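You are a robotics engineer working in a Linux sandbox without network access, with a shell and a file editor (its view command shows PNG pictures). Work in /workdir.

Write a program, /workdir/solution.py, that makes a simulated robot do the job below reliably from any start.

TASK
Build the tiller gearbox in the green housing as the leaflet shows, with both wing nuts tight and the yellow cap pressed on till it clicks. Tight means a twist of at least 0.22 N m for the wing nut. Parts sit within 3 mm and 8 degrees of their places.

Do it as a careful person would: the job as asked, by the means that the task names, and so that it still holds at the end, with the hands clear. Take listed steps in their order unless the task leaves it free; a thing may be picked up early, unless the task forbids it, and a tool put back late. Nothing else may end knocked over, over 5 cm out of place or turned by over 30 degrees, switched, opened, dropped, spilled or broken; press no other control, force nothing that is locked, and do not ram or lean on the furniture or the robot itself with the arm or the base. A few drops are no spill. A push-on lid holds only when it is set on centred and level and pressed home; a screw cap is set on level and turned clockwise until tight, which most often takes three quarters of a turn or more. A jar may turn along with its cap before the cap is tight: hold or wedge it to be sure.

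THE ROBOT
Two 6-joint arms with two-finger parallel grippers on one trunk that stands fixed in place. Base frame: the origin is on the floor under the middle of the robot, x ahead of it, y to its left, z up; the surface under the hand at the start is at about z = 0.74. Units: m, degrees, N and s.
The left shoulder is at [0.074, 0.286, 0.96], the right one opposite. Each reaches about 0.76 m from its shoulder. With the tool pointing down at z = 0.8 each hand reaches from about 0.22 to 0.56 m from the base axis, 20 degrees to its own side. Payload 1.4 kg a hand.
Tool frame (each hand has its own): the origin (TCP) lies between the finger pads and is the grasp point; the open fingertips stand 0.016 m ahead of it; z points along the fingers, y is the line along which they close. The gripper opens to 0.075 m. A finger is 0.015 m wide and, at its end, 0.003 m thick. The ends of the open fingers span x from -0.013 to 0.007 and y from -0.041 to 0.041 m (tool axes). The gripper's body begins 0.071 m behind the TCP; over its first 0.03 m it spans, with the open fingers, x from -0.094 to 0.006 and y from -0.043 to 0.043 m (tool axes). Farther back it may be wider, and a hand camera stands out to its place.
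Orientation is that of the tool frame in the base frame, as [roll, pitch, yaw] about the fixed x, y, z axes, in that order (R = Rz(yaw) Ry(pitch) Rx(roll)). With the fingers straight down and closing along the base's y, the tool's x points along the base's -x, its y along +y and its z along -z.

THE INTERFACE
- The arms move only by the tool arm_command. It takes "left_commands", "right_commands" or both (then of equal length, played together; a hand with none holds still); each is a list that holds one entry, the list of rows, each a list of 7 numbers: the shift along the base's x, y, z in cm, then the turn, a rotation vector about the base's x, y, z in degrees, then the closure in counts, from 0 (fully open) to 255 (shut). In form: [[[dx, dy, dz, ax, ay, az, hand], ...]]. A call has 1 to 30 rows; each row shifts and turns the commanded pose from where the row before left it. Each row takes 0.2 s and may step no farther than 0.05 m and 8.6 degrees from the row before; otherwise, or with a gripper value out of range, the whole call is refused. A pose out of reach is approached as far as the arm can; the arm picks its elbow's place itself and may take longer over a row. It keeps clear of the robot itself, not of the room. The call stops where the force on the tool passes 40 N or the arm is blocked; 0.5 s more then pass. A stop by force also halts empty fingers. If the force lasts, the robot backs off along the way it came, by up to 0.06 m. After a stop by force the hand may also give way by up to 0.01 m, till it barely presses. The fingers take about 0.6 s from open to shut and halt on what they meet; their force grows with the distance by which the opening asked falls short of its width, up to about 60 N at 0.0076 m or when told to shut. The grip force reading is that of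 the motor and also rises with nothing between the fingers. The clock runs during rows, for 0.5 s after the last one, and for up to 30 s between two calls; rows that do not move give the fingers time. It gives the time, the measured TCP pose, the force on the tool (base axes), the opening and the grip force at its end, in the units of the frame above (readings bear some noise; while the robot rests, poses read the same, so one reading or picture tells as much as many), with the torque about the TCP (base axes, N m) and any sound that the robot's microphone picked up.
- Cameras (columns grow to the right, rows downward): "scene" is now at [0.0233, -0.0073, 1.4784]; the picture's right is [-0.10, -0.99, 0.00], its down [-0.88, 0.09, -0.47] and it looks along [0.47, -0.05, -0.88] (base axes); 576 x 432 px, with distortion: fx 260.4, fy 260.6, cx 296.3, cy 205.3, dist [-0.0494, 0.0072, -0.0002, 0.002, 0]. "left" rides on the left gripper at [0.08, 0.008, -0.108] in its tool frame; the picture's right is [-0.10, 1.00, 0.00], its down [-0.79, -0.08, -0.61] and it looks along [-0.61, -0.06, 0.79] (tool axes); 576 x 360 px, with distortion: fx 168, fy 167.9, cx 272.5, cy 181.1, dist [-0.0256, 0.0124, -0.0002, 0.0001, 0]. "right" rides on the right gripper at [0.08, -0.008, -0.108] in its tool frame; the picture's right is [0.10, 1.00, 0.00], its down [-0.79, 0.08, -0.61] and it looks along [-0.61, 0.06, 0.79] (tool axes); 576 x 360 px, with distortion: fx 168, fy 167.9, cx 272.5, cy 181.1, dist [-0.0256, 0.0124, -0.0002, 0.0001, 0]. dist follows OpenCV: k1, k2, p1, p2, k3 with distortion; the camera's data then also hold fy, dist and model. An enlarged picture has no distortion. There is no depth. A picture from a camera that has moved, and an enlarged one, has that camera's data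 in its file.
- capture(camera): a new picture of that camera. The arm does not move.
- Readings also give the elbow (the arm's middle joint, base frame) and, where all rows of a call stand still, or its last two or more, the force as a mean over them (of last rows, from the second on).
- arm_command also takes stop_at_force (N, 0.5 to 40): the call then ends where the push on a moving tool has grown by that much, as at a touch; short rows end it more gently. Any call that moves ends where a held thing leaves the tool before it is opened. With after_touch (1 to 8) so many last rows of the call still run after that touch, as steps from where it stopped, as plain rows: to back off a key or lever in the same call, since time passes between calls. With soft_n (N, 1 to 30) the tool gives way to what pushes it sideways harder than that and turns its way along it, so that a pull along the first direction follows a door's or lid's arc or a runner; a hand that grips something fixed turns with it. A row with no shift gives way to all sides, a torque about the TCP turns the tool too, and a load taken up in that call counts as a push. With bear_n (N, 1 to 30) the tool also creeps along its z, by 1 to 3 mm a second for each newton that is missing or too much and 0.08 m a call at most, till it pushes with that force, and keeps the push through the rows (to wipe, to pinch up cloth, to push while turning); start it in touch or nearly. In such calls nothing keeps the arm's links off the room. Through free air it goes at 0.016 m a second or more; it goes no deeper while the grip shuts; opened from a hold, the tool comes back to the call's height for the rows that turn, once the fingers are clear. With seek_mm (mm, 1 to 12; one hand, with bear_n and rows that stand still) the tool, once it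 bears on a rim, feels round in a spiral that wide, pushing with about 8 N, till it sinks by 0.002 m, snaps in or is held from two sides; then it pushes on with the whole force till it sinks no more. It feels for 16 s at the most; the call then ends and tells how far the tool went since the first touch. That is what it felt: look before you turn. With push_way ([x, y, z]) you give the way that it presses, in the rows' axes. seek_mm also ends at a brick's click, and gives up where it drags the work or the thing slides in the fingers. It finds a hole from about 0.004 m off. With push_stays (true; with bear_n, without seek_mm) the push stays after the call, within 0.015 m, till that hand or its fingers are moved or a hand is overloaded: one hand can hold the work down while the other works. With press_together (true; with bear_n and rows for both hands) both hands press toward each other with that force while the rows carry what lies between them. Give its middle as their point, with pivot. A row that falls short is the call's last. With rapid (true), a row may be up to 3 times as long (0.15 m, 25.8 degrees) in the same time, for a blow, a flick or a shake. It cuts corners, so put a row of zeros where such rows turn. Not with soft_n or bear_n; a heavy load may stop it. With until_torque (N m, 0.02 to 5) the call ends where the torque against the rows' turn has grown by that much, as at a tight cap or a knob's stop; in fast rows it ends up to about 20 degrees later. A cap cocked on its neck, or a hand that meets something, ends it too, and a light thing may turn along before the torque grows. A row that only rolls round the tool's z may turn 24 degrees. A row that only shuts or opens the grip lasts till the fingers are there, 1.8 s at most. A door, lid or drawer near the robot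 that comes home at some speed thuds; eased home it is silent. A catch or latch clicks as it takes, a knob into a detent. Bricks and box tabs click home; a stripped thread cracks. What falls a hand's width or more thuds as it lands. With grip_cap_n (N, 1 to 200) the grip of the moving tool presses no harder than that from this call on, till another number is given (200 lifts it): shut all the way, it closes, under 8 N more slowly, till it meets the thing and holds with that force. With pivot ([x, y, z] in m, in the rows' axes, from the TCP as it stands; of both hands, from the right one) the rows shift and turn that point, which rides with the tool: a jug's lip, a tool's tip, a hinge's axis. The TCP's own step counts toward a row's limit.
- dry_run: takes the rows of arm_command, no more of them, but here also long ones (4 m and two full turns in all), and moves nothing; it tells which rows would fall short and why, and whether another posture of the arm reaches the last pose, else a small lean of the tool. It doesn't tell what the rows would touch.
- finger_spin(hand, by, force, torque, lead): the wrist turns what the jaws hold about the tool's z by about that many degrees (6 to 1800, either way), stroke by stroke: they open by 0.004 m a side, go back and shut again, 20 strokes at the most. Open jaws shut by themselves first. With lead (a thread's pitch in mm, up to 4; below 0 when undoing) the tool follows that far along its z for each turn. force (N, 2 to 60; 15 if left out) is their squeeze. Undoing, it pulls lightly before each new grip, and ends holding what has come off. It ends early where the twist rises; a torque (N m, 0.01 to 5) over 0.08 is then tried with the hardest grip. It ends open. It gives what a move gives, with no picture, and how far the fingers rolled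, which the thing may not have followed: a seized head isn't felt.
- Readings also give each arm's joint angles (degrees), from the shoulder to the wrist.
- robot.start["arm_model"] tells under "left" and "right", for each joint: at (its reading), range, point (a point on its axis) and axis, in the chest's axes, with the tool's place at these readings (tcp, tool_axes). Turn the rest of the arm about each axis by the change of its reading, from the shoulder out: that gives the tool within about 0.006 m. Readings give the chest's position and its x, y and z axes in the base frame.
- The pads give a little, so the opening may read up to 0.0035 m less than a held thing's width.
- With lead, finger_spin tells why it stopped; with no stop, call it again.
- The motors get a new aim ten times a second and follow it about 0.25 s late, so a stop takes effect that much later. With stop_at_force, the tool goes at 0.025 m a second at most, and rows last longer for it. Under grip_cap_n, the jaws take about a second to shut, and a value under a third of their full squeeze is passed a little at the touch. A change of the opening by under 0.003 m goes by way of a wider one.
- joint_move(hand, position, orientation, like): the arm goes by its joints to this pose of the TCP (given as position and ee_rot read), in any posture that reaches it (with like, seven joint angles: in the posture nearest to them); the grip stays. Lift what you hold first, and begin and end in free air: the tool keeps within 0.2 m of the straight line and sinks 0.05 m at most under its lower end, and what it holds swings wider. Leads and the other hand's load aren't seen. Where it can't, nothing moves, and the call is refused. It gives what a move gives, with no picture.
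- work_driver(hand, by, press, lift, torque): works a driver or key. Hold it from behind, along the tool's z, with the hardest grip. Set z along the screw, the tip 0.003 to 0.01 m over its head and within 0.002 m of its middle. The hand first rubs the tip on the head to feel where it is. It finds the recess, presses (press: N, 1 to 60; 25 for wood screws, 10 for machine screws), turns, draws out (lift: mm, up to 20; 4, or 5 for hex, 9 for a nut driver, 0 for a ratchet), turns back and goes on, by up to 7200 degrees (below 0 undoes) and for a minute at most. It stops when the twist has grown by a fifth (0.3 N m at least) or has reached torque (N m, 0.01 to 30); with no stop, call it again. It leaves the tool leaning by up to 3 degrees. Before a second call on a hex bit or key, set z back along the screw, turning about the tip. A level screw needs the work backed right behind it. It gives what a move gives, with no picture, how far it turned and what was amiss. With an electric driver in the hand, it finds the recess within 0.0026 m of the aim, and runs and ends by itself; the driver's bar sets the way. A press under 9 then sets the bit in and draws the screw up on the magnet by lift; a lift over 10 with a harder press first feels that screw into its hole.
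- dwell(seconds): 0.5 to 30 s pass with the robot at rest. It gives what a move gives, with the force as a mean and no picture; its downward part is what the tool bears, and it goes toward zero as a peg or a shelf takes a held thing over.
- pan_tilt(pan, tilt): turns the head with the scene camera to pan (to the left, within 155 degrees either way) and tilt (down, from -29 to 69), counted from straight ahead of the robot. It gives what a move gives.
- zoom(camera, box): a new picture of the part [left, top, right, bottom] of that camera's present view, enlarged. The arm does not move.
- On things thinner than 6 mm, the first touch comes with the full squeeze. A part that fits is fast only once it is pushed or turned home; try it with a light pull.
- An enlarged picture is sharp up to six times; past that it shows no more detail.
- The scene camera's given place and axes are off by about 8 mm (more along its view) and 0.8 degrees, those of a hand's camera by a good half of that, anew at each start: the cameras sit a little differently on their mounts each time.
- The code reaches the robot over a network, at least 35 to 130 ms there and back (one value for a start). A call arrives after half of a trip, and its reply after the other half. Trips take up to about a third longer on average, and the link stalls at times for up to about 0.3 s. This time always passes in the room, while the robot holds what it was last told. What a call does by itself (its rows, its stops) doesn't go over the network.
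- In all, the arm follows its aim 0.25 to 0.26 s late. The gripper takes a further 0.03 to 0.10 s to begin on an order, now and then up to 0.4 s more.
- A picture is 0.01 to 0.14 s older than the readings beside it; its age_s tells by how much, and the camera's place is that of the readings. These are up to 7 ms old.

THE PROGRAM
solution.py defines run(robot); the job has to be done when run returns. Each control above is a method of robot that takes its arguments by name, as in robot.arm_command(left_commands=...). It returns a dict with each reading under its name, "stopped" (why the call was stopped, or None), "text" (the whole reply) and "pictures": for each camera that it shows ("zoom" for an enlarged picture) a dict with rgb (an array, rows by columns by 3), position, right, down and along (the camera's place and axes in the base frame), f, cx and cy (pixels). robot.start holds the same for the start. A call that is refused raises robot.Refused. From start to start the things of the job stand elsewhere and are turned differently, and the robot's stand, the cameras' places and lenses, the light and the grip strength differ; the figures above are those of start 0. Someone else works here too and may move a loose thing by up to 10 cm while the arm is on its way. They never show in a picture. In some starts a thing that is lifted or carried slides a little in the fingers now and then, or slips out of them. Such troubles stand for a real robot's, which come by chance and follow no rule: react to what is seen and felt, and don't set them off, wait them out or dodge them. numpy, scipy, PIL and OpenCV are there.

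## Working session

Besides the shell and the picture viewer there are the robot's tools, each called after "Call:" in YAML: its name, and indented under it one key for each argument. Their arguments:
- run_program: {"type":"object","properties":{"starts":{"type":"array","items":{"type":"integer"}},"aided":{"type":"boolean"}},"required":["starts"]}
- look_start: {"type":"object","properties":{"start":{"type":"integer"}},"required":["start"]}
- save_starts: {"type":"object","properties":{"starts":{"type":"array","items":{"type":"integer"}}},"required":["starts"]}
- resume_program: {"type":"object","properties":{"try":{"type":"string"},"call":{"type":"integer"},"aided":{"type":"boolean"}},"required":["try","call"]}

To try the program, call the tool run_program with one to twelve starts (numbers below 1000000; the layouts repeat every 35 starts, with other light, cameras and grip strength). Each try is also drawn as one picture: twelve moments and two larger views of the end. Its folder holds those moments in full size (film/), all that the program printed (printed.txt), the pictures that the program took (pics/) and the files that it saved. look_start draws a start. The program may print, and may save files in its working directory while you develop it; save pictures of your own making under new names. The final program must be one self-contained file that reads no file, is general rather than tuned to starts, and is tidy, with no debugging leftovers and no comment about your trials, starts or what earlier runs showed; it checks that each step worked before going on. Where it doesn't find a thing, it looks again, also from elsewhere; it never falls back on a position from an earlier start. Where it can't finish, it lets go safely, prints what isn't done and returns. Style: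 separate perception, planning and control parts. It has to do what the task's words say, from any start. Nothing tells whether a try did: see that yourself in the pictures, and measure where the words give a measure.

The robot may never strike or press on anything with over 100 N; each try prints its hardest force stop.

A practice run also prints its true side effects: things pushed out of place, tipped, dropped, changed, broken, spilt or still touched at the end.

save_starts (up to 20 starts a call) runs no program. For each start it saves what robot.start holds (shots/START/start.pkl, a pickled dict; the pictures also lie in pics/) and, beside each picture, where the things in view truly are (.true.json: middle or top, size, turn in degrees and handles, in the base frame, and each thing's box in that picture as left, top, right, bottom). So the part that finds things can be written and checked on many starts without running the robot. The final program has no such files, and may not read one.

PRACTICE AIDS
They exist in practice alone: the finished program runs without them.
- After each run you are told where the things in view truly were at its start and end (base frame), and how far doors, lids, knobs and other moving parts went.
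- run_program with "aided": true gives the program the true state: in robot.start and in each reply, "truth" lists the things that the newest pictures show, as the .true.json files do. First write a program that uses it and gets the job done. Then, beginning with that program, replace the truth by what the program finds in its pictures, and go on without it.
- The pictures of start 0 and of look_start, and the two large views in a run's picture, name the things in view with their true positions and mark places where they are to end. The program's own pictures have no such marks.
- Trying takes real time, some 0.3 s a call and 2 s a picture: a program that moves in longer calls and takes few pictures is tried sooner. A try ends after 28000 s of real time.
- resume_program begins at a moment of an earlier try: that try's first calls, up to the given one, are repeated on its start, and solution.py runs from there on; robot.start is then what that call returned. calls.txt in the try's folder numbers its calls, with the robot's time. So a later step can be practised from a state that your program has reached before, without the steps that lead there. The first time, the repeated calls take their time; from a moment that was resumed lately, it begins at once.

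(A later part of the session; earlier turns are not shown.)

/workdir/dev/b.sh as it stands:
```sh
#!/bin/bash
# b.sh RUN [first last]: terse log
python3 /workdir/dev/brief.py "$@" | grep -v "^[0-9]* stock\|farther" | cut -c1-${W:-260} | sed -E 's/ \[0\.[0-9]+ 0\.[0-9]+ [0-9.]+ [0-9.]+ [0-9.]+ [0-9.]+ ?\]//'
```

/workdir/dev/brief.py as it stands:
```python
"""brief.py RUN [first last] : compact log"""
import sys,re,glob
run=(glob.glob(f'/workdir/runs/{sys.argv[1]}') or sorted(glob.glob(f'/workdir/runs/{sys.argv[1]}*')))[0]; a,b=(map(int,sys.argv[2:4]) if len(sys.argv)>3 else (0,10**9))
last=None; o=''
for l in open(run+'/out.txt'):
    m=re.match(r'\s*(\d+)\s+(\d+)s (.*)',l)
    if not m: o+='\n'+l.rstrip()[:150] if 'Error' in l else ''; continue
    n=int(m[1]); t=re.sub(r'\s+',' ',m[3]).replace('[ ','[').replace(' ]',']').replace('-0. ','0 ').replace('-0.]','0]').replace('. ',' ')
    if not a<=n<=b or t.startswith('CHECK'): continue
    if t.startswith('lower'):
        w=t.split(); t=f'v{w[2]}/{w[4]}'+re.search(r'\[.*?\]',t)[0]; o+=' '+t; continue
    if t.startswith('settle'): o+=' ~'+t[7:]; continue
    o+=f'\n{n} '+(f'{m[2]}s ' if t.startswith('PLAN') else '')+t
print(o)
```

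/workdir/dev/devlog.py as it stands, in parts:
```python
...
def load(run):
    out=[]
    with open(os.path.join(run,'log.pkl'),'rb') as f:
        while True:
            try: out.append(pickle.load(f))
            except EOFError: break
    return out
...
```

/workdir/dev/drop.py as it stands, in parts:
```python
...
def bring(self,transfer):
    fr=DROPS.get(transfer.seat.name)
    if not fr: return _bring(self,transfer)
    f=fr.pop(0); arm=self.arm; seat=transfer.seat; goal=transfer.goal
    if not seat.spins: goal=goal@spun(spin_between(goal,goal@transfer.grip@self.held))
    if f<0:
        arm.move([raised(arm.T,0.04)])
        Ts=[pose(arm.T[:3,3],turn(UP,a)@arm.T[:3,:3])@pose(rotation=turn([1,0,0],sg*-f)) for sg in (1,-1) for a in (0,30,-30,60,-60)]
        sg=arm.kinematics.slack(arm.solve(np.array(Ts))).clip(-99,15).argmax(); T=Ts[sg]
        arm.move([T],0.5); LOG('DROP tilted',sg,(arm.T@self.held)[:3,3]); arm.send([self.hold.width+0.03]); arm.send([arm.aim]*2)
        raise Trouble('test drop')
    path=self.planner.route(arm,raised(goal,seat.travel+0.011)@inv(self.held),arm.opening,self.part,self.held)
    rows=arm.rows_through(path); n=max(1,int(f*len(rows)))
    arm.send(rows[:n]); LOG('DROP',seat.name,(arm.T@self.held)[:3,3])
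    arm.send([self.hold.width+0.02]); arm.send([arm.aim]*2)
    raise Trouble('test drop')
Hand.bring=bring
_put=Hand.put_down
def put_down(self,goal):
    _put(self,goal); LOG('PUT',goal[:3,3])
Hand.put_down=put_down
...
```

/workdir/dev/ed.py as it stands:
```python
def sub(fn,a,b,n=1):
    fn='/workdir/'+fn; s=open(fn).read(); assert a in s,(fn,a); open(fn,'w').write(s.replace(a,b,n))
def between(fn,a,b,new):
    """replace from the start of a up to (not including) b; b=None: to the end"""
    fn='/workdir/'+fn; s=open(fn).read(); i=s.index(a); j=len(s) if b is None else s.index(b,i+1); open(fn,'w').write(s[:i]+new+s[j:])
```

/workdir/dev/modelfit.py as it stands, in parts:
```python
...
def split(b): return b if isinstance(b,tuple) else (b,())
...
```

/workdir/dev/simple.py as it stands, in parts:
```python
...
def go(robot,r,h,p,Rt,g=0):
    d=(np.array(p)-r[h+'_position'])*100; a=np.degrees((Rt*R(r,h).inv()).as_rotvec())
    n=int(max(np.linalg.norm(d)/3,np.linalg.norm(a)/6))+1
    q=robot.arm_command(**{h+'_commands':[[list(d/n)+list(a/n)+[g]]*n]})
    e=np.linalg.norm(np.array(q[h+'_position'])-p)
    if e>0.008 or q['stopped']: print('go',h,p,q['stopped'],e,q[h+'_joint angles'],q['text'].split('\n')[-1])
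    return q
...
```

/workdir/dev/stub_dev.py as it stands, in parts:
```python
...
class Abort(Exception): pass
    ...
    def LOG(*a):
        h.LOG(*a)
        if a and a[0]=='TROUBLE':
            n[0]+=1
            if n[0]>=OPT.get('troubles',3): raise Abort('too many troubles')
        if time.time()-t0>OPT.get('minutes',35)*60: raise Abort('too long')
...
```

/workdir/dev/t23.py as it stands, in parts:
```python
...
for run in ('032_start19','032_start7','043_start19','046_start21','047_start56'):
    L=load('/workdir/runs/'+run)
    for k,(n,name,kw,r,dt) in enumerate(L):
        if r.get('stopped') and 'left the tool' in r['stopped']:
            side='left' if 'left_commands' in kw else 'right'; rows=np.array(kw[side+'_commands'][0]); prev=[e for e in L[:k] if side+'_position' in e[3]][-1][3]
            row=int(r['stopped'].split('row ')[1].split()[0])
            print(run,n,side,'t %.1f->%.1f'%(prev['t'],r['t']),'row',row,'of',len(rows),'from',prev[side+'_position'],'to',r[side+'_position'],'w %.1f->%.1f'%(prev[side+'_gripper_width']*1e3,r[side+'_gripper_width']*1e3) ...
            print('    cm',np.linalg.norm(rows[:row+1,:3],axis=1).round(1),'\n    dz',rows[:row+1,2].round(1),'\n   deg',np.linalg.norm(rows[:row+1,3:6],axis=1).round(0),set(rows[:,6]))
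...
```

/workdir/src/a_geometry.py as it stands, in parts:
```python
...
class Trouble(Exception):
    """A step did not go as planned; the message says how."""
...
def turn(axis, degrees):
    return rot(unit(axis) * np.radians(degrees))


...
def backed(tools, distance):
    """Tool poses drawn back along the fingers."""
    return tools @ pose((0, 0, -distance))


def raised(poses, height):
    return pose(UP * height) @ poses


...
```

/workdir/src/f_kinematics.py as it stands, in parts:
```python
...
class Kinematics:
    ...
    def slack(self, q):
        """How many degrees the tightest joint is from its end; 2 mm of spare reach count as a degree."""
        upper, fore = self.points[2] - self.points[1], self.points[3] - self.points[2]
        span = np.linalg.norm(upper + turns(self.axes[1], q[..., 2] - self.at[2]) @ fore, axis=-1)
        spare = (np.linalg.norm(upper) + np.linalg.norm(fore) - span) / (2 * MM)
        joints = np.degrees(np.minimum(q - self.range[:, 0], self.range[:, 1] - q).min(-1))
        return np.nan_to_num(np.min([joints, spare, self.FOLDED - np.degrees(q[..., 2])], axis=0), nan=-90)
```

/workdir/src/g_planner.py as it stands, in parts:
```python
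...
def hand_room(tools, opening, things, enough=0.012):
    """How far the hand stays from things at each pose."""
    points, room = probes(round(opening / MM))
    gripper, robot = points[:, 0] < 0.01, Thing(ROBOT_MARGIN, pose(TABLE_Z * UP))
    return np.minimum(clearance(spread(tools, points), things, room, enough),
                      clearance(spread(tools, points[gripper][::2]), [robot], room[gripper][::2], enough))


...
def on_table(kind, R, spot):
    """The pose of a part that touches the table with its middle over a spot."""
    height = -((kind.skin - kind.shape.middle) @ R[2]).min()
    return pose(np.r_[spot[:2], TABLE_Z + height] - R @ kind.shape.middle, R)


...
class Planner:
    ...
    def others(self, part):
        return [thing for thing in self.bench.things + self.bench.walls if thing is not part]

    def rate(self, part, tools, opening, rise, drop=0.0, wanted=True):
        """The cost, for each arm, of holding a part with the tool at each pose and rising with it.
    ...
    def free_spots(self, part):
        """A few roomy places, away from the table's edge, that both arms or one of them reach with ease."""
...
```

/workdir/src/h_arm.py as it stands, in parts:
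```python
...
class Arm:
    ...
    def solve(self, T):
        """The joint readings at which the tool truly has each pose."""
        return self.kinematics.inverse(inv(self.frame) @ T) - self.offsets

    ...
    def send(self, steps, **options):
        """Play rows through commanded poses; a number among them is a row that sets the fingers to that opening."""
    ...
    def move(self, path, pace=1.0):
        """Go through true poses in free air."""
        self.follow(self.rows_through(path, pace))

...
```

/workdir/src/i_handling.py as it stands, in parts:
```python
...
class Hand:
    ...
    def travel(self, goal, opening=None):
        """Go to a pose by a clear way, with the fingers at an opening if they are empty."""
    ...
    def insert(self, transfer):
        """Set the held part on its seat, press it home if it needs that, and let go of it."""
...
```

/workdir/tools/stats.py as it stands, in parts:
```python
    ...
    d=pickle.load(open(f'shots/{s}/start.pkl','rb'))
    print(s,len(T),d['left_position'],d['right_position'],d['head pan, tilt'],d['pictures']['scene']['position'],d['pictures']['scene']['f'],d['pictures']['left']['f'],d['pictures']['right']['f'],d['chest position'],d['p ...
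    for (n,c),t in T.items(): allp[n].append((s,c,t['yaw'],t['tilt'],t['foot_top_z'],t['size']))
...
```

```bash
cd /workdir && W=220 dev/b.sh $(ls runs | tail -1) | sed -n '/PLAN/,$p' | grep -v " fix \|confirm" | head -80
```

```text
30 36s PLAN left wing nut left cost 1.1 wing nut [0.29 0.126 0.75] lean 1 
38 find wing nut 0.59 273 [-0.8 -0.2 1 -0.9 0.6 0.4] ~[1.4 -0.2 1.1] ~[-0.9 0 -0.1]
41 gripped 14.5 of 16.0
43 held wing nut 0.47 225 [0.2 0.1 0.7 0.5 -0.7 3.9]
45 TROUBLE left wing nut the arm fell short of a pose ~[-0.2 0.6 -0.3] v2.7/1.3[0 0.6] v2.0/-5.7[-1.2 1.7]
52 PUT [0.303 -0.021 0.74]
71 91s PLAN left wing nut left cost 3.8 wing nut [0.302 -0.02 0.75] lean 5 
74 find wing nut 0.60 274 [-0.8 -0.7 1.8 -0.8 -0.1 1.] ~[0.7 1.7 -0.8] ~[0.5 1.2 -0.2] ~[0.2 -0.1 0.1]
78 gripped 14.4 of 16.0
80 held wing nut 0.51 237 [1.5 0.3 -0.8 -2 -0.9 3.3]
82 TROUBLE left wing nut the arm fell short of a pose
91 HEARD None stopped in row 9 (left hand): the held thing left the tool; the commanded pose is now the 
110 142s PLAN left wing nut left cost 6.6 wing nut [0.337 0.028 0.75] lean 1 
113 find wing nut 0.52 254 [-0.2 0.4 0.1 -0.4 0.4 -0.1] ~[0.3 0.7 0.4]
115 gripped 14.4 of 16.0
117 held wing nut 0.46 196 [0.5 0 0.8 0.3 -1.3 -4.7]
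119 TROUBLE left wing nut the arm fell short of a pose ~[0.4 0.3 0.8] v1.0/0.2[-0.9 -0.4] v-1.3/-6.8[-1.6 -1.]
126 PUT [0.364 0.479 0.74]
144 221s PLAN left wing nut left cost 8.3 wing nut [0.366 0.476 0.75] lean 0 
146 find wing nut 0.56 274 [-1.8 2.5 0.7 0.9 0 0.1] ~[-0.8 -0.1 0.3]
148 gripped 14.9 of 16.0
150 held wing nut 0.50 226 [-1.1 0 0.3 0.7 -0.9 0.5]
152 held wing nut 0.48 226 [-0.3 0 0.6 -0.6 0.4 -0.5]
153 AT STUD
153 Traceback (most recent call last):
SystemError: done
```

```bash
cd /workdir && cat > dev/t25.py <<'EOF'
from vis import *
L=load('/workdir/runs/'+sys.argv[1])
for n,name,kw,r,dt in L[int(sys.argv[2]):int(sys.argv[3])+1]:
    if name!='arm_command': continue
    side='left' if 'left_commands' in kw else 'right'; rows=np.array(kw[side+'_commands'][0])
    tail=r['text'].split('head pan')[1].split('\n',1)[1:] 
    print(n,len(rows),r[side+'_position'],r[side+'_ee_rot'],r[side+'_joint angles'],r[side+'_gripper_width'],r[side+'_ft_force'],' '.join(tail).replace('\n',' ')[:330])
EOF
python3 dev/t25.py 048_start3 44 47; python3 dev/t25.py 048_start3 81 92; grep -l "out of reach" runs/04*/calls.txt; cat src/f_kinematics.py | sed -n 1,91p
```

```text
44 1 [0.2836, 0.1323, 0.8258] [-178.8, 1.7, 63.2] [44.2, 15.0, 0.0, 124.6, 41.1, 88.0, -72.6] 0.0145 [-0.3, 0.5, -1.3] 
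45 25 [0.2852, 0.1341, 0.8278] [113.7, -6.2, 115.1] [68.5, 36.5, 0.0, 124.0, 33.5, 155.6, 8.6] 0.0145 [0.6, 1.1, -0.6] 
46 1 [0.2852, 0.1341, 0.8278] [113.7, -6.2, 115.1] [68.5, 36.5, 0.0, 124.0, 33.5, 155.6, 8.6] 0.0144 [-0.5, 1.6, -0.1] 
47 6 [0.2859, 0.136, 0.8743] [113.7, -6.9, 115.3] [68.2, 28.3, 0.0, 122.9, 43.5, 155.7, 8.5] 0.0144 [-1.9, -2.4, -1.5] 
81 1 [0.2952, -0.0103, 0.8243] [-179.1, -3.9, 44.5] [60.6, 36.8, 0.0, 92.9, 52.2, 93.6, -74.9] 0.0144 [-2.4, 3.9, -0.7] 
82 19 [0.3003, -0.0159, 0.8238] [121.8, -7.9, 69.4] [74.5, 32.6, 0.0, 132.7, -25.5, 136.9, -58.6] 0.0144 [0.6, -0.7, 0.4] 
83 1 [0.3008, -0.0157, 0.824] [121.7, -8.0, 69.5] [74.4, 32.6, 0.0, 132.6, -25.6, 137.0, -58.7] 0.0144 [0.3, 1.1, 1.0] 
84 15 [0.282, -0.0101, 0.8321] [121.9, -8.5, 69.2] [77.4, 29.5, 0.0, 134.4, -21.4, 138.8, -55.6] 0.0144 [-0.1, -0.9, -0.4] 
85 1 [0.2821, -0.0101, 0.832] [121.9, -8.5, 69.2] [77.4, 29.5, 0.0, 134.4, -21.4, 138.8, -55.6] 0.0144 [0.7, -1.5, -0.2] 
86 25 [0.2814, -0.0078, 0.8306] [123.4, -9.3, 68.9] [77.2, 29.0, 0.0, 134.0, -18.8, 137.9, -55.2] 0.0144 [0.6, -0.2, -0.2] 
87 1 [0.2814, -0.0078, 0.8306] [123.4, -9.3, 68.9] [77.2, 29.0, 0.0, 134.0, -18.8, 137.9, -55.2] 0.0144 [0.7, 0.0, 0.3] 
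88 14 [0.2814, -0.0078, 0.8307] [123.4, -9.3, 68.9] [77.2, 29.0, 0.0, 134.0, -18.8, 137.9, -55.2] 0.0144 [-0.7, 0.0, -1.2] 
89 1 [0.2814, -0.0078, 0.8307] [123.4, -9.3, 68.9] [77.2, 29.0, 0.0, 134.0, -18.8, 137.9, -55.2] 0.0144 [0.3, 0.1, -1.0] 
90 24 [0.3211, 0.0103, 0.8221] [180.0, -3.5, 53.9] [55.5, 37.2, 0.0, 92.7, 51.3, 93.3, -70.6] 0.0144 [0.7, -0.7, -0.5] 
91 30 [0.3579, 0.0789, 0.8373] [179.8, -2.3, 85.6] [42.8, 34.7, 0.0, 92.8, 53.8, 91.9, -51.6] 0.0001 [2.0, -1.3, -0.3] stopped in row 9 (left hand): the held thing left the tool; the commanded pose is now the measured one
92 30 [0.2177, 0.4217, 1.0281] [-179.4, 13.7, -142.7] [-38.1, -17.6, 0.0, 107.6, 76.3, 89.2, -0.8] 0.0001 [0.4, -0.2, -0.1] 


# ======================================================================================
# Planning: the arm's joints
# ======================================================================================

def turns(axis, radians):
    """Rotation matrices about one axis for an array of angles."""
    K = np.cross(np.eye(3), axis)
    a = np.asarray(radians)[..., None, None]
    return np.eye(3) + np.sin(a) * K + (1 - np.cos(a)) * K @ K


def signed_angle(axis, a, b):
    """The angle in radians about an axis that brings a nearest to b."""
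    return np.arctan2(np.cross(a, b) @ axis, (a * b).sum(-1) - (a @ axis) * (b @ axis))


def undone(R, v):
    return np.einsum("...ji,...j->...i", R, v)


class Kinematics:
    """One arm: a turning base, three parallel hinges, and two wrist joints whose axes cross."""

    JOINTS = [0, 1, 3, 4, 5, 6]
    # With the elbow folded farther than this, the hand may meet the arm's own foot.
    FOLDED = 162

    def __init__(self, model, chest):
        self.at = np.radians(model["at"])[self.JOINTS]
        self.range = np.radians(model["range"])[self.JOINTS]
        self.points = np.array(model["point"])[self.JOINTS] + chest
        self.axes = np.array([unit(model["axis"][k]) for k in self.JOINTS])
        u, _, vt = np.linalg.svd(np.array(model["tool_axes"]).T)
        self.tool = pose(np.array(model["tcp"]) + chest, u @ vt)
        self.base = self.points[0]
        self.wrist = self.points[5] + self.axes[5] * ((self.points[4] - self.points[5]) @ self.axes[5])

    def forward(self, q):
        """The tool's pose for each set of joint angles."""
        q = np.asarray(q)
        T = self.tool
        for k in range(5, -1, -1):
            step = np.zeros(q.shape[:-1] + (4, 4))
            step[..., :3, :3] = turns(self.axes[k], q[..., k] - self.at[k])
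            step[..., :3, 3], step[..., 3, 3] = self.points[k] - step[..., :3, :3] @ self.points[k], 1
            T = step @ T
        return T

    def jacobian(self, q, point):
        """How a point that rides with the tool shifts and turns with each joint."""
        T = self.forward(q)
        return np.array([difference(moved @ inv(T) @ pose(point), pose(point))
                         for moved in self.forward(q + 1e-4 * np.eye(6))]).T / 1e-4

    def inverse(self, T):
        """Joint angles for each pose, with the elbow up; NaN where the arm is too short."""
        T, hinge = np.asarray(T), self.axes[1]
        R = T[..., :3, :3] @ self.tool[:3, :3].T
        wrist = T[..., :3, 3] + R @ (self.wrist - self.tool[:3, 3]) - self.base
        first = signed_angle(self.axes[0], self.wrist - self.base, wrist)
        base_turn = turns(self.axes[0], first)
        wrist, R = undone(base_turn, wrist) + self.base, np.swapaxes(base_turn, -1, -2) @ R
        forward = np.sign(self.axes[5] @ self.tool[:3, 2]) * self.axes[5]
        pitch = signed_angle(hinge, forward, R @ forward)
        pitch_turn = turns(hinge, pitch)
        R = np.swapaxes(pitch_turn, -1, -2) @ R
        fifth = signed_angle(self.axes[4], forward, R @ forward)
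        sixth = signed_angle(self.axes[5], self.axes[4], undone(turns(self.axes[4], fifth), R @ self.axes[4]))
        span = wrist - pitch_turn @ (self.wrist - self.points[3]) - self.points[1]
        upper, fore = self.points[2] - self.points[1], self.points[3] - self.points[2]
        bent = signed_angle(hinge, upper, fore)
        cosine = ((span ** 2).sum(-1) - upper @ upper - fore @ fore) / (2 * np.linalg.norm(upper) * np.linalg.norm(fore))
        elbow = np.sign(bent) * np.arccos(np.where(np.abs(cosine) <= 1, cosine, np.nan)) - bent
        shoulder = signed_angle(hinge, upper + turns(hinge, elbow) @ fore, span)
        q = np.stack([first, shoulder, elbow, pitch - shoulder - elbow, fifth, sixth], -1) + self.at
        middle = self.range.mean(1)
        return middle + wrap(q - middle, 2 * np.pi)

    def limited(self, q, margin):
        """Joint angles kept some degrees within their ranges."""
        return np.clip(q, self.range[:, 0] + np.radians(margin), self.range[:, 1] - np.radians(margin))

    def slack(self, q):
        """How many degrees the tightest joint is from its end; 2 mm of spare reach count as a degree."""
        upper, fore = self.points[2] - self.points[1], self.points[3] - self.points[2]
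        span = np.linalg.norm(upper + turns(self.axes[1], q[..., 2] - self.at[2]) @ fore, axis=-1)
        spare = (np.linalg.norm(upper) + np.linalg.norm(fore) - span) / (2 * MM)
        joints = np.degrees(np.minimum(q - self.range[:, 0], self.range[:, 1] - q).min(-1))
        return np.nan_to_num(np.min([joints, spare, self.FOLDED - np.degrees(q[..., 2])], axis=0), nan=-90)
```

```bash
cd /workdir && python3 - <<'EOF'
import sys,glob,re; sys.path.insert(0,'dev')
from devlog import load
for run in sorted(glob.glob('runs/0[34]*/log.pkl')):
    L=load(run[:-8])
    for n,name,kw,r,dt in L:
        if name=='arm_command' and 'out of reach' in r['text']:
            side='left' if 'left_commands' in kw else 'right'
            print(run[5:-8],n,r[side+'_joint angles'],[l for l in r['text'].split('\n') if 'out of reach' in l][0][:330])
EOF
python3 -c "
import pickle;s=pickle.load(open('/workdir/shots/0/start.pkl','rb'));print(s['arm_model']['left']['range'])"; cat runs/044_start20/printed.txt; sed -n 1,5p runs/044_start20/calls.txt
```

```text
035_start3 44 [27.3, 48.4, 0.0, 84.6, 87.2, 88.6, 89.6] left hand out of reach, approached as far as the arm can: row 11 (row 11: joint 4 at its end (1 is at the shoulder); short by 0.001 m and 3.0 degrees)
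035_start3 47 [22.1, 12.4, 0.0, 121.1, 87.3, 91.5, 85.9] left hand out of reach, approached as far as the arm can: row 2 (row 2: joint 4 at its end (1 is at the shoulder); short by 0.021 m and 0.0 degrees)
035_start3 50 [16.0, -2.0, 0.0, 136.4, 86.5, 95.6, 81.2] left hand out of reach, approached as far as the arm can: row 1 (row 1: joint 4 at its end (1 is at the shoulder); short by 0.026 m and 0.0 degrees)
035_start3 53 [16.0, -2.0, 0.0, 136.4, 86.5, 95.6, 81.2] left hand out of reach, approached as far as the arm can: row 1 (row 1: joint 4 at its end (1 is at the shoulder); short by 0.039 m and 0.0 degrees)
035_start3 54 [16.0, -2.0, 0.0, 136.4, 86.5, 95.6, 81.2] left hand out of reach, approached as far as the arm can: row 1 (row 1: joint 4 at its end (1 is at the shoulder); short by 0.035 m and 0.0 degrees)
035_start3 57 [16.0, -2.1, 0.0, 136.4, 86.5, 95.6, 81.2] left hand out of reach, approached as far as the arm can: row 1 (row 1: joint 4 at its end (1 is at the shoulder); short by 0.039 m and 0.0 degrees)
035_start3 60 [16.0, -2.1, 0.0, 136.3, 86.5, 95.6, 81.2] left hand out of reach, approached as far as the arm can: row 1 (row 1: joint 4 at its end (1 is at the shoulder); short by 0.039 m and 0.0 degrees)
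035_start3 63 [16.0, -2.1, 0.0, 136.3, 86.5, 95.6, 81.2] left hand out of reach, approached as far as the arm can: row 1 (row 1: joint 4 at its end (1 is at the shoulder); short by 0.039 m and 0.0 degrees)
035_start3 64 [16.0, -2.1, 0.0, 136.3, 86.5, 95.6, 81.2] left hand out of reach, approached as far as the arm can: row 1 (row 1: joint 4 at its end (1 is at the shoulder); short by 0.034 m and 0.0 degrees)
035_start3 67 [16.0, -2.1, 0.0, 136.3, 86.5, 95.7, 81.2] left hand out of reach, approached as far as the arm can: row 1 (row 1: joint 4 at its end (1 is at the shoulder); short by 0.039 m and 0.0 degrees)
035_start3 70 [16.0, -2.1, 0.0, 136.3, 86.5, 95.7, 81.2] left hand out of reach, approached as far as the arm can: row 1 (row 1: joint 4 at its end (1 is at the shoulder); short by 0.039 m and 0.0 degrees)
035_start3 73 [15.9, -2.1, 0.0, 136.3, 86.5, 95.7, 81.2] left hand out of reach, approached as far as the arm can: row 1 (row 1: joint 4 at its end (1 is at the shoulder); short by 0.039 m and 0.0 degrees)
035_start3 74 [15.9, -2.1, 0.0, 136.3, 86.5, 95.7, 81.2] left hand out of reach, approached as far as the arm can: row 1 (row 1: joint 4 at its end (1 is at the shoulder); short by 0.034 m and 0.0 degrees)
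035_start3 77 [15.9, -2.1, 0.0, 136.3, 86.5, 95.7, 81.2] left hand out of reach, approached as far as the arm can: row 1 (row 1: joint 4 at its end (1 is at the shoulder); short by 0.039 m and 0.0 degrees)
035_start3 80 [15.9, -2.1, 0.0, 136.3, 86.6, 95.7, 81.2] left hand out of reach, approached as far as the arm can: row 1 (row 1: joint 4 at its end (1 is at the shoulder); short by 0.039 m and 0.0 degrees)
035_start3 83 [15.9, -2.1, 0.0, 136.2, 86.6, 95.7, 81.2] left hand out of reach, approached as far as the arm can: row 1 (row 1: joint 4 at its end (1 is at the shoulder); short by 0.039 m and 0.0 degrees)
035_start3 84 [15.9, -2.1, 0.0, 136.2, 86.6, 95.7, 81.2] left hand out of reach, approached as far as the arm can: row 1 (row 1: joint 4 at its end (1 is at the shoulder); short by 0.035 m and 0.0 degrees)
035_start3 87 [15.9, -2.1, 0.0, 136.2, 86.6, 95.7, 81.2] left hand out of reach, approached as far as the arm can: row 1 (row 1: joint 4 at its end (1 is at the shoulder); short by 0.039 m and 0.0 degrees)
035_start3 90 [15.9, -2.1, 0.0, 136.2, 86.6, 95.7, 81.2] left hand out of reach, approached as far as the arm can: row 1 (row 1: joint 4 at its end (1 is at the shoulder); short by 0.039 m and 0.0 degrees)
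035_start3 93 [15.9, -2.1, 0.0, 136.2, 86.6, 95.7, 81.2] left hand out of reach, approached as far as the arm can: row 1 (row 1: joint 4 at its end (1 is at the shoulder); short by 0.038 m and 0.0 degrees)
035_start3 94 [15.8, -2.1, 0.0, 136.2, 86.6, 95.7, 81.2] left hand out of reach, approached as far as the arm can: row 1 (row 1: joint 4 at its end (1 is at the shoulder); short by 0.035 m and 0.0 degrees)
040_start19 372 [41.3, 22.1, 0.0, 114.3, 57.4, 63.8, 61.5] left hand out of reach, approached as far as the arm can: row 11 (row 11: the arm would meet the robot's body; short by 0.014 m and 0.0 degrees)
040_start19 390 [41.4, 23.4, 0.0, 113.7, 57.1, 63.2, 60.4] left hand out of reach, approached as far as the arm can: row 17 (row 17: the arm would meet the robot's body; short by 0.016 m and 0.0 degrees)
040_start19 408 [41.0, 22.5, 0.0, 114.1, 57.8, 63.7, 60.4] left hand out of reach, approached as far as the arm can: row 17 (row 17: the arm would meet the robot's body; short by 0.016 m and 0.0 degrees)
040_start19 426 [41.2, 22.2, 0.0, 114.9, 56.6, 63.5, 60.7] left hand out of reach, approached as far as the arm can: row 17 (row 17: the arm would meet the robot's body; short by 0.015 m and 0.0 degrees)
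040_start19 444 [41.4, 23.6, 0.0, 113.2, 57.8, 63.6, 60.6] left hand out of reach, approached as far as the arm can: row 17 (row 17: the arm would meet the robot's body; short by 0.013 m and 0.0 degrees)
043_start19 452 [38.9, 38.0, 0.0, 130.5, 20.7, 55.1, 73.7] left hand out of reach, approached as far as the arm can: row 6 (row 6: the arm would meet the robot's body; short by 0.004 m and 0.0 degrees)
043_start19 472 [45.0, 35.1, 0.0, 125.9, 26.1, 65.4, 66.7] left hand out of reach, approached as far as the arm can: row 7 (row 7: the arm would meet the robot's body; short by 0.004 m and 0.0 degrees)
043_start19 497 [43.4, 37.3, 0.0, 121.3, 35.8, 61.1, 62.9] left hand out of reach, approached as far as the arm can: row 4 (row 4: the arm would meet the robot's body; short by 0.004 m and 0.0 degrees)
048_start3 45 [68.5, 36.5, 0.0, 124.0, 33.5, 155.6, 8.6] left hand out of reach, approached as far as the arm can: row 22 (row 22: the arm would meet the robot's body; short by 0.0 m and 4.0 degrees)
048_start3 82 [74.5, 32.6, 0.0, 132.7, -25.5, 136.9, -58.6] left hand out of reach, approached as far as the arm can: row 17 (row 17: the arm would meet the robot's body; short by 0.001 m and 4.0 degrees)
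048_start3 84 [77.4, 29.5, 0.0, 134.4, -21.4, 138.8, -55.6] left hand out of reach, approached as far as the arm can: row 3 (row 3: the arm would meet the robot's body; short by 0.006 m and 0.0 degrees)
048_start3 86 [77.2, 29.0, 0.0, 134.0, -18.8, 137.9, -55.2] left hand out of reach, approached as far as the arm can: row 2 (row 2: the arm would meet the robot's body; short by 0.002 m and 3.0 degrees)
048_start3 88 [77.2, 29.0, 0.0, 134.0, -18.8, 137.9, -55.2] left hand out of reach, approached as far as the arm can: row 1 (row 1: the arm would meet the robot's body; short by 0.009 m and 0.0 degrees)
048_start3 119 [67.0, 34.9, 0.0, 143.6, -49.3, 136.2, -72.0] left hand out of reach, approached as far as the arm can: row 20 (row 20: the arm would meet the robot's body; short by 0.0 m and 4.0 degrees)
[[-148.0, 173.0], [-88.0, 118.0], [0.0, 0.0], [2.0, 175.0], [-88.0, 88.0], [2.0, 178.0], [-118.0, 118.0]]
At the middle bush: the bush is not where it was seen.
At the output bush: no hand can take a bush to its place.
At the output bush: no hand can take a bush to its place.
At the output bush: no hand can take a bush to its place.
At the output bush: no hand can take a bush to its place.
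At the left wing nut: the arm fell short of a pose.
While getting clear: the arm fell short of a pose.
At the right wing nut: no hand can take a wing nut to its place.
At the right wing nut: no hand can take a wing nut to its place.
At the right wing nut: no hand can take a wing nut to its place.
At the right wing nut: no hand can take a wing nut to its place.
At the right wing nut: no hand can take a wing nut to its place.
At the right wing nut: no hand can take a wing nut to its place.
At the right wing nut: the wing nut is not where it was seen.
At the right wing nut: no hand can take a wing nut to its place.
Not done: right wing nut, cap
1 3.4 s arm_command
2 4.5 s dwell
3 4.6 s zoom
4 7.2 s arm_command
5 8.3 s dwell
```

```bash
cd /workdir && python3 - <<'EOF'
import sys; sys.path.insert(0,'dev')
from ed import *
between('dev/drop.py','        arm.move([raised(arm.T,0.04)])',"        raise Trouble('test drop')","""        pl=self.planner; kind=self.part.kind
        goals=[raised(on_table(kind,turn(UP,a)@turn([0,1,0],-f)@turn(UP,s),spot),0.012) for spot in pl.free_spots(self.part) for a in range(0,360,30) for s in range(0,360,30)]
        costs=pl.rate(self.part,np.array(goals)@inv(self.held),0.04,LIFT)[pl.arms.index(arm)]
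        T=goals[costs.argmin()]@inv(self.held); self.travel(raised(T,0.02)); arm.move([T],0.4); LOG('DROP tilted',costs.min(),(arm.T@self.held)[:3,3]); arm.send([0.04]); arm.send([arm.aim]*2); arm.move([backed(T,0.04)])
""")
EOF
cat > dev/opt.json <<'EOF'
{"troubles": 6, "minutes": 9, "skip": [0,1,2,3,4,5,6,7,8,9,11,12], "code": "DROPS={'left wing nut':[-58,-60,-56]}; NO_SCREW=True; NUT.count=1; exec(open('/workdir/dev/drop.py').read())"}
EOF
sed -i 's/^Hand.bring=bring/Hand.bring=bring\n_lo=Bench.loose_of\nBench.loose_of=lambda s,k: [p for p in _lo(s,k) if p.tilt>30] or [p for p in _lo(s,k) if getattr(p,"put",0)] or _lo(s,k)/; s/    _put(self,goal); LOG/    self.part.put=1; _put(self,goal); LOG/' dev/drop.py; sed -i 's/ NUT.count=1;//' dev/opt.json; tail -14 dev/drop.py
```

```text
    arm.send(rows[:n]); LOG('DROP',seat.name,(arm.T@self.held)[:3,3])
    arm.send([self.hold.width+0.02]); arm.send([arm.aim]*2)
    raise Trouble('test drop')
Hand.bring=bring
_lo=Bench.loose_of
Bench.loose_of=lambda s,k: [p for p in _lo(s,k) if p.tilt>30] or [p for p in _lo(s,k) if getattr(p,"put",0)] or _lo(s,k)
_put=Hand.put_down
def put_down(self,goal):
    self.part.put=1; _put(self,goal); LOG('PUT',goal[:3,3])
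Hand.put_down=put_down
if globals().get('NO_SCREW'):
    def start_thread(self):
        self.hand.bring(self.transfer); LOG('AT STUD'); raise SystemError('done')
    NutTurner.start_thread=start_thread
```

Call:
run_program:
  starts: [3]

```text
start 3: the program ran to its end; ended at 206 s after 142 calls; force stops 0; side effects: gb nut0 is still touched; picture: runs/049_start3/film.png
truly, at the start (base frame, m): flanged bush middle [0.577, -0.163, 0.751], turned 148.0 degrees; flanged bush middle [0.42, -0.213, 0.76], turned -21.0 degrees; flanged bush middle [0.238, 0.105, 0.751], turned -171.0 degrees; input pinion middle [0.273, -0.276, 0.789], turned 74.0 degrees; double gear middle [0.562, 0.056, 0.772], turned -11.0 degrees; output gear middle [0.325, -0.099, 0.784], turned 46.0 degrees; dowel pin middle [0.227, 0.029, 0.752], turned 83.0 degrees; dowel pin middle [0.208, -0.032, 0.752], turned 30.0 degrees; red housing gasket middle [0.3, 0.33, 0.758], turned -90.0 degrees; gear cover middle [0.493, 0.335, 0.761], turned -106.0 degrees; wing nut middle [0.285, 0.033, 0.749], turned -97.0 degrees; wing nut middle [0.287, 0.127, 0.749], turned 48.0 degrees; yellow blanking cap middle [0.646, -0.269, 0.745], turned -89.0 degrees; gearbox leaflet middle [0.733, 0.053, 0.873], turned -86.0 degrees
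truly, at the end (base frame, m): flanged bush middle [0.577, -0.163, 0.751], turned 148.0 degrees; flanged bush middle [0.42, -0.213, 0.76], turned -21.0 degrees; flanged bush middle [0.238, 0.105, 0.751], turned -171.0 degrees; input pinion middle [0.273, -0.276, 0.789], turned 74.0 degrees; double gear middle [0.562, 0.056, 0.772], turned -11.0 degrees; output gear middle [0.325, -0.099, 0.784], turned 46.0 degrees; dowel pin middle [0.227, 0.029, 0.752], turned 83.0 degrees; dowel pin middle [0.208, -0.032, 0.752], turned 30.0 degrees; red housing gasket middle [0.3, 0.33, 0.758], turned -90.0 degrees; gear cover middle [0.493, 0.335, 0.761], turned -106.0 degrees; wing nut middle [0.419, 0.125, 0.845], turned 61.0 degrees; wing nut middle [0.369, 0.474, 0.749], turned 154.0 degrees; yellow blanking cap middle [0.646, -0.269, 0.745], turned -89.0 degrees; gearbox leaflet middle [0.733, 0.053, 0.873], turned -86.0 degrees
At the left wing nut: test drop.
At the left wing nut: test drop.
At the left wing nut: test drop.
 18, in <lambda>
    h.guarded(lambda: g['run'](robot))
                      ~~~~~~~~^^^^^^^
  File "/workdir/src/j_job.py", line 123, in run
    while left and job.fill(left[0]):
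                   ~~~~~~~~^^^^^^^^^
  File "/workdir/src/j_job.py", line 108, in fill
    self.step(seat)
    ~~~~~~~~~^^^^^^
  File "/workdir/src/j_job.py", line 70, in step
    NutTurner(hand, plan).screw_on()
    ~~~~~~~~~~~~~~~~~~~~~~~~~~~~~~^^
  File "/workdir/src/i_handling.py", line 488, in screw_on
    self.start_thread()
    ~~~~~~~~~~~~~~~~~^^
  File "<string>", line 28, in start_thread
SystemError: done
```

```bash
cd /workdir && W=220 dev/b.sh $(ls runs | tail -1) | sed -n '/PLAN/,$p' | grep -v " fix \|confirm" | head -80
```

```text
30 32s PLAN left wing nut left cost 1.1 wing nut [0.29 0.126 0.75] lean 1 
38 find wing nut 0.59 273 [-1.5 -0.7 0.8 -1.2 1.2 0.2] ~[0.6 1.1 -0.2] ~[-0.2 -0.2 0.3]
41 gripped 14.3 of 16.0
43 held wing nut 0.40 228 [0 0.1 1.1 0.1 -0.7 2.3]
46 DROP tilted 5.565895188769705 [0.371 0.477 0.76]
49 TROUBLE left wing nut test drop
68 80s PLAN left wing nut left cost 3.9 wing nut [0.376 0.472 0.75] lean 5 
70 find wing nut 0.55 274 [-2.1 3.9 0.5 -0.3 2 -2.1] ~[-0.4 0 -0.1]
72 gripped 15.2 of 16.0
74 held wing nut 0.48 236 [-0.9 0.1 0.2 0.4 -1.7 -2.1]
76 DROP tilted 15.293001705811761 [0.371 0.476 0.765]
79 TROUBLE left wing nut test drop
98 137s PLAN left wing nut left cost 7.0 wing nut [0.288 0.032 0.75] lean 10 
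101 find wing nut 0.46 259 [-2.4 -0.1 2 -0.7 0.5 -0.4] ~[-1.7 0 -2.] ~[0.2 1 -0.6]
104 gripped 15.3 of 16.0
106 held wing nut 0.42 226 [-1.3 0.1 0.8 0.1 -0.8 -0.1]
108 DROP tilted 15.341694323971316 [0.303 0.07 0.76]
111 TROUBLE left wing nut test drop
130 215s PLAN left wing nut left cost 9.1 wing nut [0.304 0.069 0.749] lean 5 
132 find wing nut 0.55 275 [-1.2 0.9 2.5 0.4 0.4 -1.4]
134 find wing nut 0.56 273 [-1 0 1.5 0.2 0.1 0.2] ~[-0.3 2.2 -2.9] ~[0.6 -0.7 -0.5]
137 gripped 15.1 of 16.0
139 held wing nut 0.50 232 [-1.3 -0.2 2 2.9 -1.7 -0.9]
141 held wing nut 0.51 230 [-0.8 -0.3 1.1 0.1 0.5 0.8]
142 AT STUD
142 Traceback (most recent call last):
SystemError: done
```

```bash
cd /workdir && for r in 036 037 038; do grep -E "DROP|PLAN|PUT|TROUBLE" runs/${r}_*/out.txt | cut -c1-150; grep stock runs/${r}_*/out.txt | grep -oE "^ *[0-9]+|wing nut [^;]*;" | tr '\n' ' '; echo; tail -1 runs/${r}_*/calls.txt; done; ls -d runs/03[5-9]*
```

```text
  30   70s PLAN left wing nut left cost 1.1 wing nut [0.29  0.126 0.75 ] lean 1 
  44  100s DROP tilted 2 [0.29  0.11  0.818]
  46  101s TROUBLE left wing nut test drop
  65  220s PLAN left wing nut left cost 79.8 wing nut [0.306 0.138 0.748] lean 6 [ 0.283 -0.012  0.749]
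  77  248s PUT [ 0.283 -0.012  0.749]
  77  258s PLAN left wing nut right cost 19.8 wing nut [ 0.285 -0.023  0.748] lean 35 [ 0.245 -0.078  0.743]
  84  284s PLAN left wing nut right cost 19.6 wing nut [ 0.285 -0.023  0.748] lean 35 [ 0.245 -0.078  0.743]
  93  299s TROUBLE left wing nut the fingers missed the wing nut
 113  348s PLAN left wing nut left cost 1.1 wing nut [0.289 0.036 0.75 ] lean 1 
 116  362s TROUBLE left wing nut the wing nut is not where it was seen
 135  410s PLAN left wing nut left cost 1.1 wing nut [0.305 0.102 0.75 ] lean 1 
  30 wing nut 0.66 [0.288 0.032 0.75 ] t1; wing nut 0.65 [0.29  0.126 0.75 ] t1;   65 wing nut 0.66 [0.288 0.032 0.75 ] t1; wing nut 0.56 [0.306 0.138 0.748] t130;  113 wing nut 0.65 [0.289 0.036 0.75 ] t1;  135 wing nut 0.67 [0.305 0.102 0.75 ] t1; 
146 316.5 s zoom
  30   63s PLAN left wing nut left cost 1.1 wing nut [0.286 0.029 0.75 ] lean 1 
  45  101s DROP tilted 3 [0.284 0.012 0.822]
  47  103s TROUBLE left wing nut test drop
  66  147s PLAN left wing nut left cost 1.1 wing nut [0.285 0.013 0.749] lean 0 
  77  170s DROP tilted 0 [0.275 0.002 0.824]
  79  171s TROUBLE left wing nut test drop
  98  233s PLAN left wing nut right cost 0.7 dowel [0.229 0.028 0.752] lean 1 [ 0.28  -0.004  0.74 ]
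 116  276s PUT [ 0.28  -0.004  0.74 ]
 116  300s PLAN left wing nut left cost 97.9 wing nut [0.199 0.003 0.748] lean 20 [0.249 0.041 0.748]
 128  327s TROUBLE left wing nut the fingers missed the wing nut
 149  454s PLAN left wing nut right cost 98.4 wing nut [0.193 0.008 0.748] lean 24 [0.248 0.03  0.748]
 159  485s TROUBLE left wing nut the fingers missed the wing nut
  30 wing nut 0.63 [0.286 0.029 0.75 ] t1; wing nut 0.64 [0.289 0.123 0.75 ] t1;   66 wing nut 0.66 [0.285 0.013 0.749] t0; wing nut 0.64 [0.289 0.123 0.75 ] t1;   98 wing nut 0.64 [0.289 0.123 0.75 ] t1; wing nut 0.51 [0.199 0.003 0.748] t90;  146 wing nut 0.64 [0.289 0.123 0.75 ] t1;  177 wing nut 0.64 [0.289 0.123 0.75 ] t1; 
215 736.3 s zoom
  30   63s PLAN left wing nut left cost 1.1 wing nut [0.29  0.126 0.75 ] lean 1 
  44   90s DROP tilted 2 [0.292 0.108 0.818]
  46   91s TROUBLE left wing nut test drop
  65  157s PLAN left wing nut left cost 13.5 wing nut [0.301 0.095 0.748] lean 15 [0.359 0.479 0.744]
  79  191s PUT [0.359 0.479 0.744]
  79  192s PLAN left wing nut left cost 1.1 wing nut [0.366 0.479 0.749] lean 0 
  81  194s TROUBLE left wing nut the wing nut is not where it was seen
  99  257s PLAN left wing nut left cost 11.7 wing nut [0.378 0.466 0.748] lean 21 [0.359 0.479 0.744]
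 114  286s PUT [0.359 0.479 0.744]
 114  287s PLAN left wing nut left cost 1.1 wing nut [0.368 0.48  0.749] lean 0 
 116  290s TROUBLE left wing nut the wing nut is not where it was seen
 134  348s PLAN left wing nut left cost 11.7 wing nut [0.384 0.476 0.748] lean 21 [0.359 0.479 0.744]
 147  380s PUT [0.359 0.479 0.744]
 147  380s PLAN left wing nut left cost 1.1 wing nut [0.368 0.481 0.749] lean 0 
 149  383s TROUBLE left wing nut the wing nut is not where it was seen
 167  440s TROUBLE left wing nut no hand can take a wing nut to its place
 186  533s TROUBLE left wing nut no hand can take a wing nut to its place
    LOG("TROUBLE", seat.name, trouble)
  30 wing nut 0.64 [0.289 0.032 0.75 ] t1; wing nut 0.66 [0.29  0.126 0.75 ] t1;   65 wing nut 0.63 [0.289 0.032 0.75 ] t1; wing nut 0.66 [0.301 0.095 0.748] t91;   99 wing nut 0.64 [0.289 0.032 0.75 ] t1; wing nut 0.58 [0.378 0.466 0.748] t91;  134 wing nut 0.64 [0.289 0.032 0.75 ] t1; wing nut 0.53 [0.384 0.476 0.748] t90;  167 wing nut 0.63 [0.289 0.032 0.75 ] t1; wing nut 0.59 [0.387 0.48  0.748] t130;  184 wing nut 0.51 [0.289 0.032 0.75 ] t1; 
186 400.0 s zoom
runs/035_start3
runs/036_start3
runs/037_start38
runs/038_start3
runs/039_start19
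```

```bash
cd /workdir && python3 - <<'EOF'
import sys; sys.path.insert(0,'dev')
from ed import *
between('dev/drop.py','        goals=[raised','        T=goals',"""        goals=[raised(on_table(kind,turn(UP,a)@turn([0,1,0],-f)@turn(UP,s),spot),z) for z in (0.02,0.04) for spot in pl.free_spots(self.part) for a in range(0,360,20) for s in (60,90,120,-60,-90,-120)]
        tools=np.array(goals)@inv(self.held)
        costs=-np.minimum(arm.kinematics.slack(arm.solve(tools)),12)+100*(hand_room(tools,0.04,pl.others(self.part),0.01)<0.006)+100*(tools[:,0,3]<0.3)+tools[:,2,3]*50+tools[:,2,2]*3
""")
EOF
cat > dev/opt.json <<'EOF'
{"troubles": 6, "minutes": 9, "skip": [0,1,2,3,4,5,6,7,8,9,11,12], "code": "DROPS={'left wing nut':[-100,-90,-105]}; NO_SCREW=True; exec(open('/workdir/dev/drop.py').read())"}
EOF
```

```text
(no output)
```

Call:
run_program:
  starts: [3]

```text
start 3: the program ran to its end; ended at 221 s after 148 calls; force stops 0; side effects: gb nut0 is still touched; picture: runs/050_start3/film.png
truly, at the start (base frame, m): flanged bush middle [0.577, -0.163, 0.751], turned 148.0 degrees; flanged bush middle [0.42, -0.213, 0.76], turned -21.0 degrees; flanged bush middle [0.238, 0.105, 0.751], turned -171.0 degrees; input pinion middle [0.273, -0.276, 0.789], turned 74.0 degrees; double gear middle [0.562, 0.056, 0.772], turned -11.0 degrees; output gear middle [0.325, -0.099, 0.784], turned 46.0 degrees; dowel pin middle [0.227, 0.029, 0.752], turned 83.0 degrees; dowel pin middle [0.208, -0.032, 0.752], turned 30.0 degrees; red housing gasket middle [0.3, 0.33, 0.758], turned -90.0 degrees; gear cover middle [0.493, 0.335, 0.761], turned -106.0 degrees; wing nut middle [0.285, 0.033, 0.749], turned -97.0 degrees; wing nut middle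 [0.287, 0.127, 0.749], turned 48.0 degrees; yellow blanking cap middle [0.646, -0.269, 0.745], turned -89.0 degrees; gearbox leaflet middle [0.733, 0.053, 0.873], turned -86.0 degrees
truly, at the end (base frame, m): flanged bush middle [0.577, -0.163, 0.751], turned 148.0 degrees; flanged bush middle [0.42, -0.213, 0.76], turned -21.0 degrees; flanged bush middle [0.238, 0.105, 0.751], turned -171.0 degrees; input pinion middle [0.273, -0.276, 0.789], turned 74.0 degrees; double gear middle [0.562, 0.056, 0.772], turned -11.0 degrees; output gear middle [0.325, -0.099, 0.784], turned 46.0 degrees; dowel pin middle [0.227, 0.029, 0.752], turned 83.0 degrees; dowel pin middle [0.208, -0.032, 0.752], turned 30.0 degrees; red housing gasket middle [0.3, 0.33, 0.758], turned -90.0 degrees; gear cover middle [0.493, 0.335, 0.761], turned -106.0 degrees; wing nut middle [0.424, 0.13, 0.844], turned -139.0 degrees; wing nut middle [0.299, 0.079, 0.749], turned 60.0 degrees; yellow blanking cap middle [0.646, -0.269, 0.745], turned -89.0 degrees; gearbox leaflet middle [0.733, 0.053, 0.873], turned -86.0 degrees
At the left wing nut: there is no clear way.
At the left wing nut: the arm fell short of a pose.
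At the left wing nut: there is no clear way.
 18, in <lambda>
    h.guarded(lambda: g['run'](robot))
                      ~~~~~~~~^^^^^^^
  File "/workdir/src/j_job.py", line 123, in run
    while left and job.fill(left[0]):
                   ~~~~~~~~^^^^^^^^^
  File "/workdir/src/j_job.py", line 108, in fill
    self.step(seat)
    ~~~~~~~~~^^^^^^
  File "/workdir/src/j_job.py", line 70, in step
    NutTurner(hand, plan).screw_on()
    ~~~~~~~~~~~~~~~~~~~~~~~~~~~~~~^^
  File "/workdir/src/i_handling.py", line 488, in screw_on
    self.start_thread()
    ~~~~~~~~~~~~~~~~~^^
  File "<string>", line 29, in start_thread
SystemError: done
```

```bash
cd /workdir && W=220 dev/b.sh $(ls runs | tail -1) | sed -n '/PLAN/,$p' | grep -v " fix \|confirm" | head -80; grep stock runs/$(ls runs | tail -1)/out.txt | grep -oE "^ *[0-9]+|wing nut [^;]*;" | tr '\n' ' '
```

```text
30 30s PLAN left wing nut left cost 1.1 wing nut [0.29 0.126 0.75] lean 1 
38 find wing nut 0.55 268 [1 -1.7 0.3 -0.3 0 0.4] ~[0.5 -0.1 0.4]
40 gripped 14.1 of 16.0
42 held wing nut 0.49 196 [0.4 0 0.9 0.6 -0.2 -3.8]
42 TROUBLE left wing nut there is no clear way ~[0.1 -1.6 1.7] v1.7/-0.7[-0.5 1.] v1.4/-7.7[-0.6 1.3]
49 PUT [0.303 -0.021 0.74]
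67 79s PLAN left wing nut left cost 3.9 wing nut [0.288 0.032 0.75] lean 1 
70 find wing nut 0.54 271 [-1.9 1.4 2.5 0.2 1 0.] ~[0 -1.1 0.5]
72 gripped 14.4 of 16.0
74 held wing nut 0.56 201 [-0.2 0.3 0.5 -0.5 -1.4 -5.2]
75 TROUBLE left wing nut the arm fell short of a pose ~[0.8 3.4 1.3] ~[0 0.8 0.6] v1.5/0.4[-0.6 -1.1] v-0.3/-6.6[-1.9 -1.3]
84 PUT [0.364 0.479 0.74]
102 133s PLAN left wing nut left cost 5.7 wing nut [0.303 -0.021 0.75] lean 1 
104 find wing nut 0.59 269 [-1.7 -2.5 2.6 -0.5 -0.1 0.] ~[0.3 0.3 2.]
106 gripped 14.4 of 16.0
108 held wing nut 0.51 193 [-2.7 0 1.5 0.7 -1.4 -3.1]
108 TROUBLE left wing nut there is no clear way ~[0 2.1 0.4] ~[0.2 1.6 0.2] v1.3/0.8[1.1 0.4] v-1.8/-6.2[0 0.3]
116 PUT [0.303 0.079 0.74]
134 210s PLAN left wing nut left cost 8.8 wing nut [0.367 0.477 0.75] lean 5 
136 find wing nut 0.57 274 [-4.7 5.2 0.9 0.7 0.6 0.7]
138 find wing nut 0.59 273 [0.1 2.1 2.1 0.5 -0.4 0.3] ~[-1.5 2.6 0.2] ~[1 1 0.4] ~[-0.5 0.1 0.1]
142 gripped 14.3 of 16.0
144 held wing nut 0.49 234 [-1.7 0.5 -0.4 -1.6 -0.9 4.]
147 held wing nut 0.49 228 [-1.5 -0.5 1.8 1.6 -0.5 0.8]
148 AT STUD
148 Traceback (most recent call last):
SystemError: done
  30 wing nut 0.64 [0.288 0.032 0.75 ] t1; wing nut 0.63 [0.29  0.126 0.75 ] t1;   67 wing nut 0.73 [ 0.303 -0.021  0.75 ] t1; wing nut 0.65 [0.288 0.032 0.75 ] t1;  102 wing nut 0.73 [ 0.303 -0.021  0.75 ] t1; wing nut 0.69 [0.367 0.477 0.75 ] t1;  134 wing nut 0.66 [0.302 0.078 0.75 ] t1; wing nut 0.69 [0.367 0.477 0.75 ] t1; 
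```

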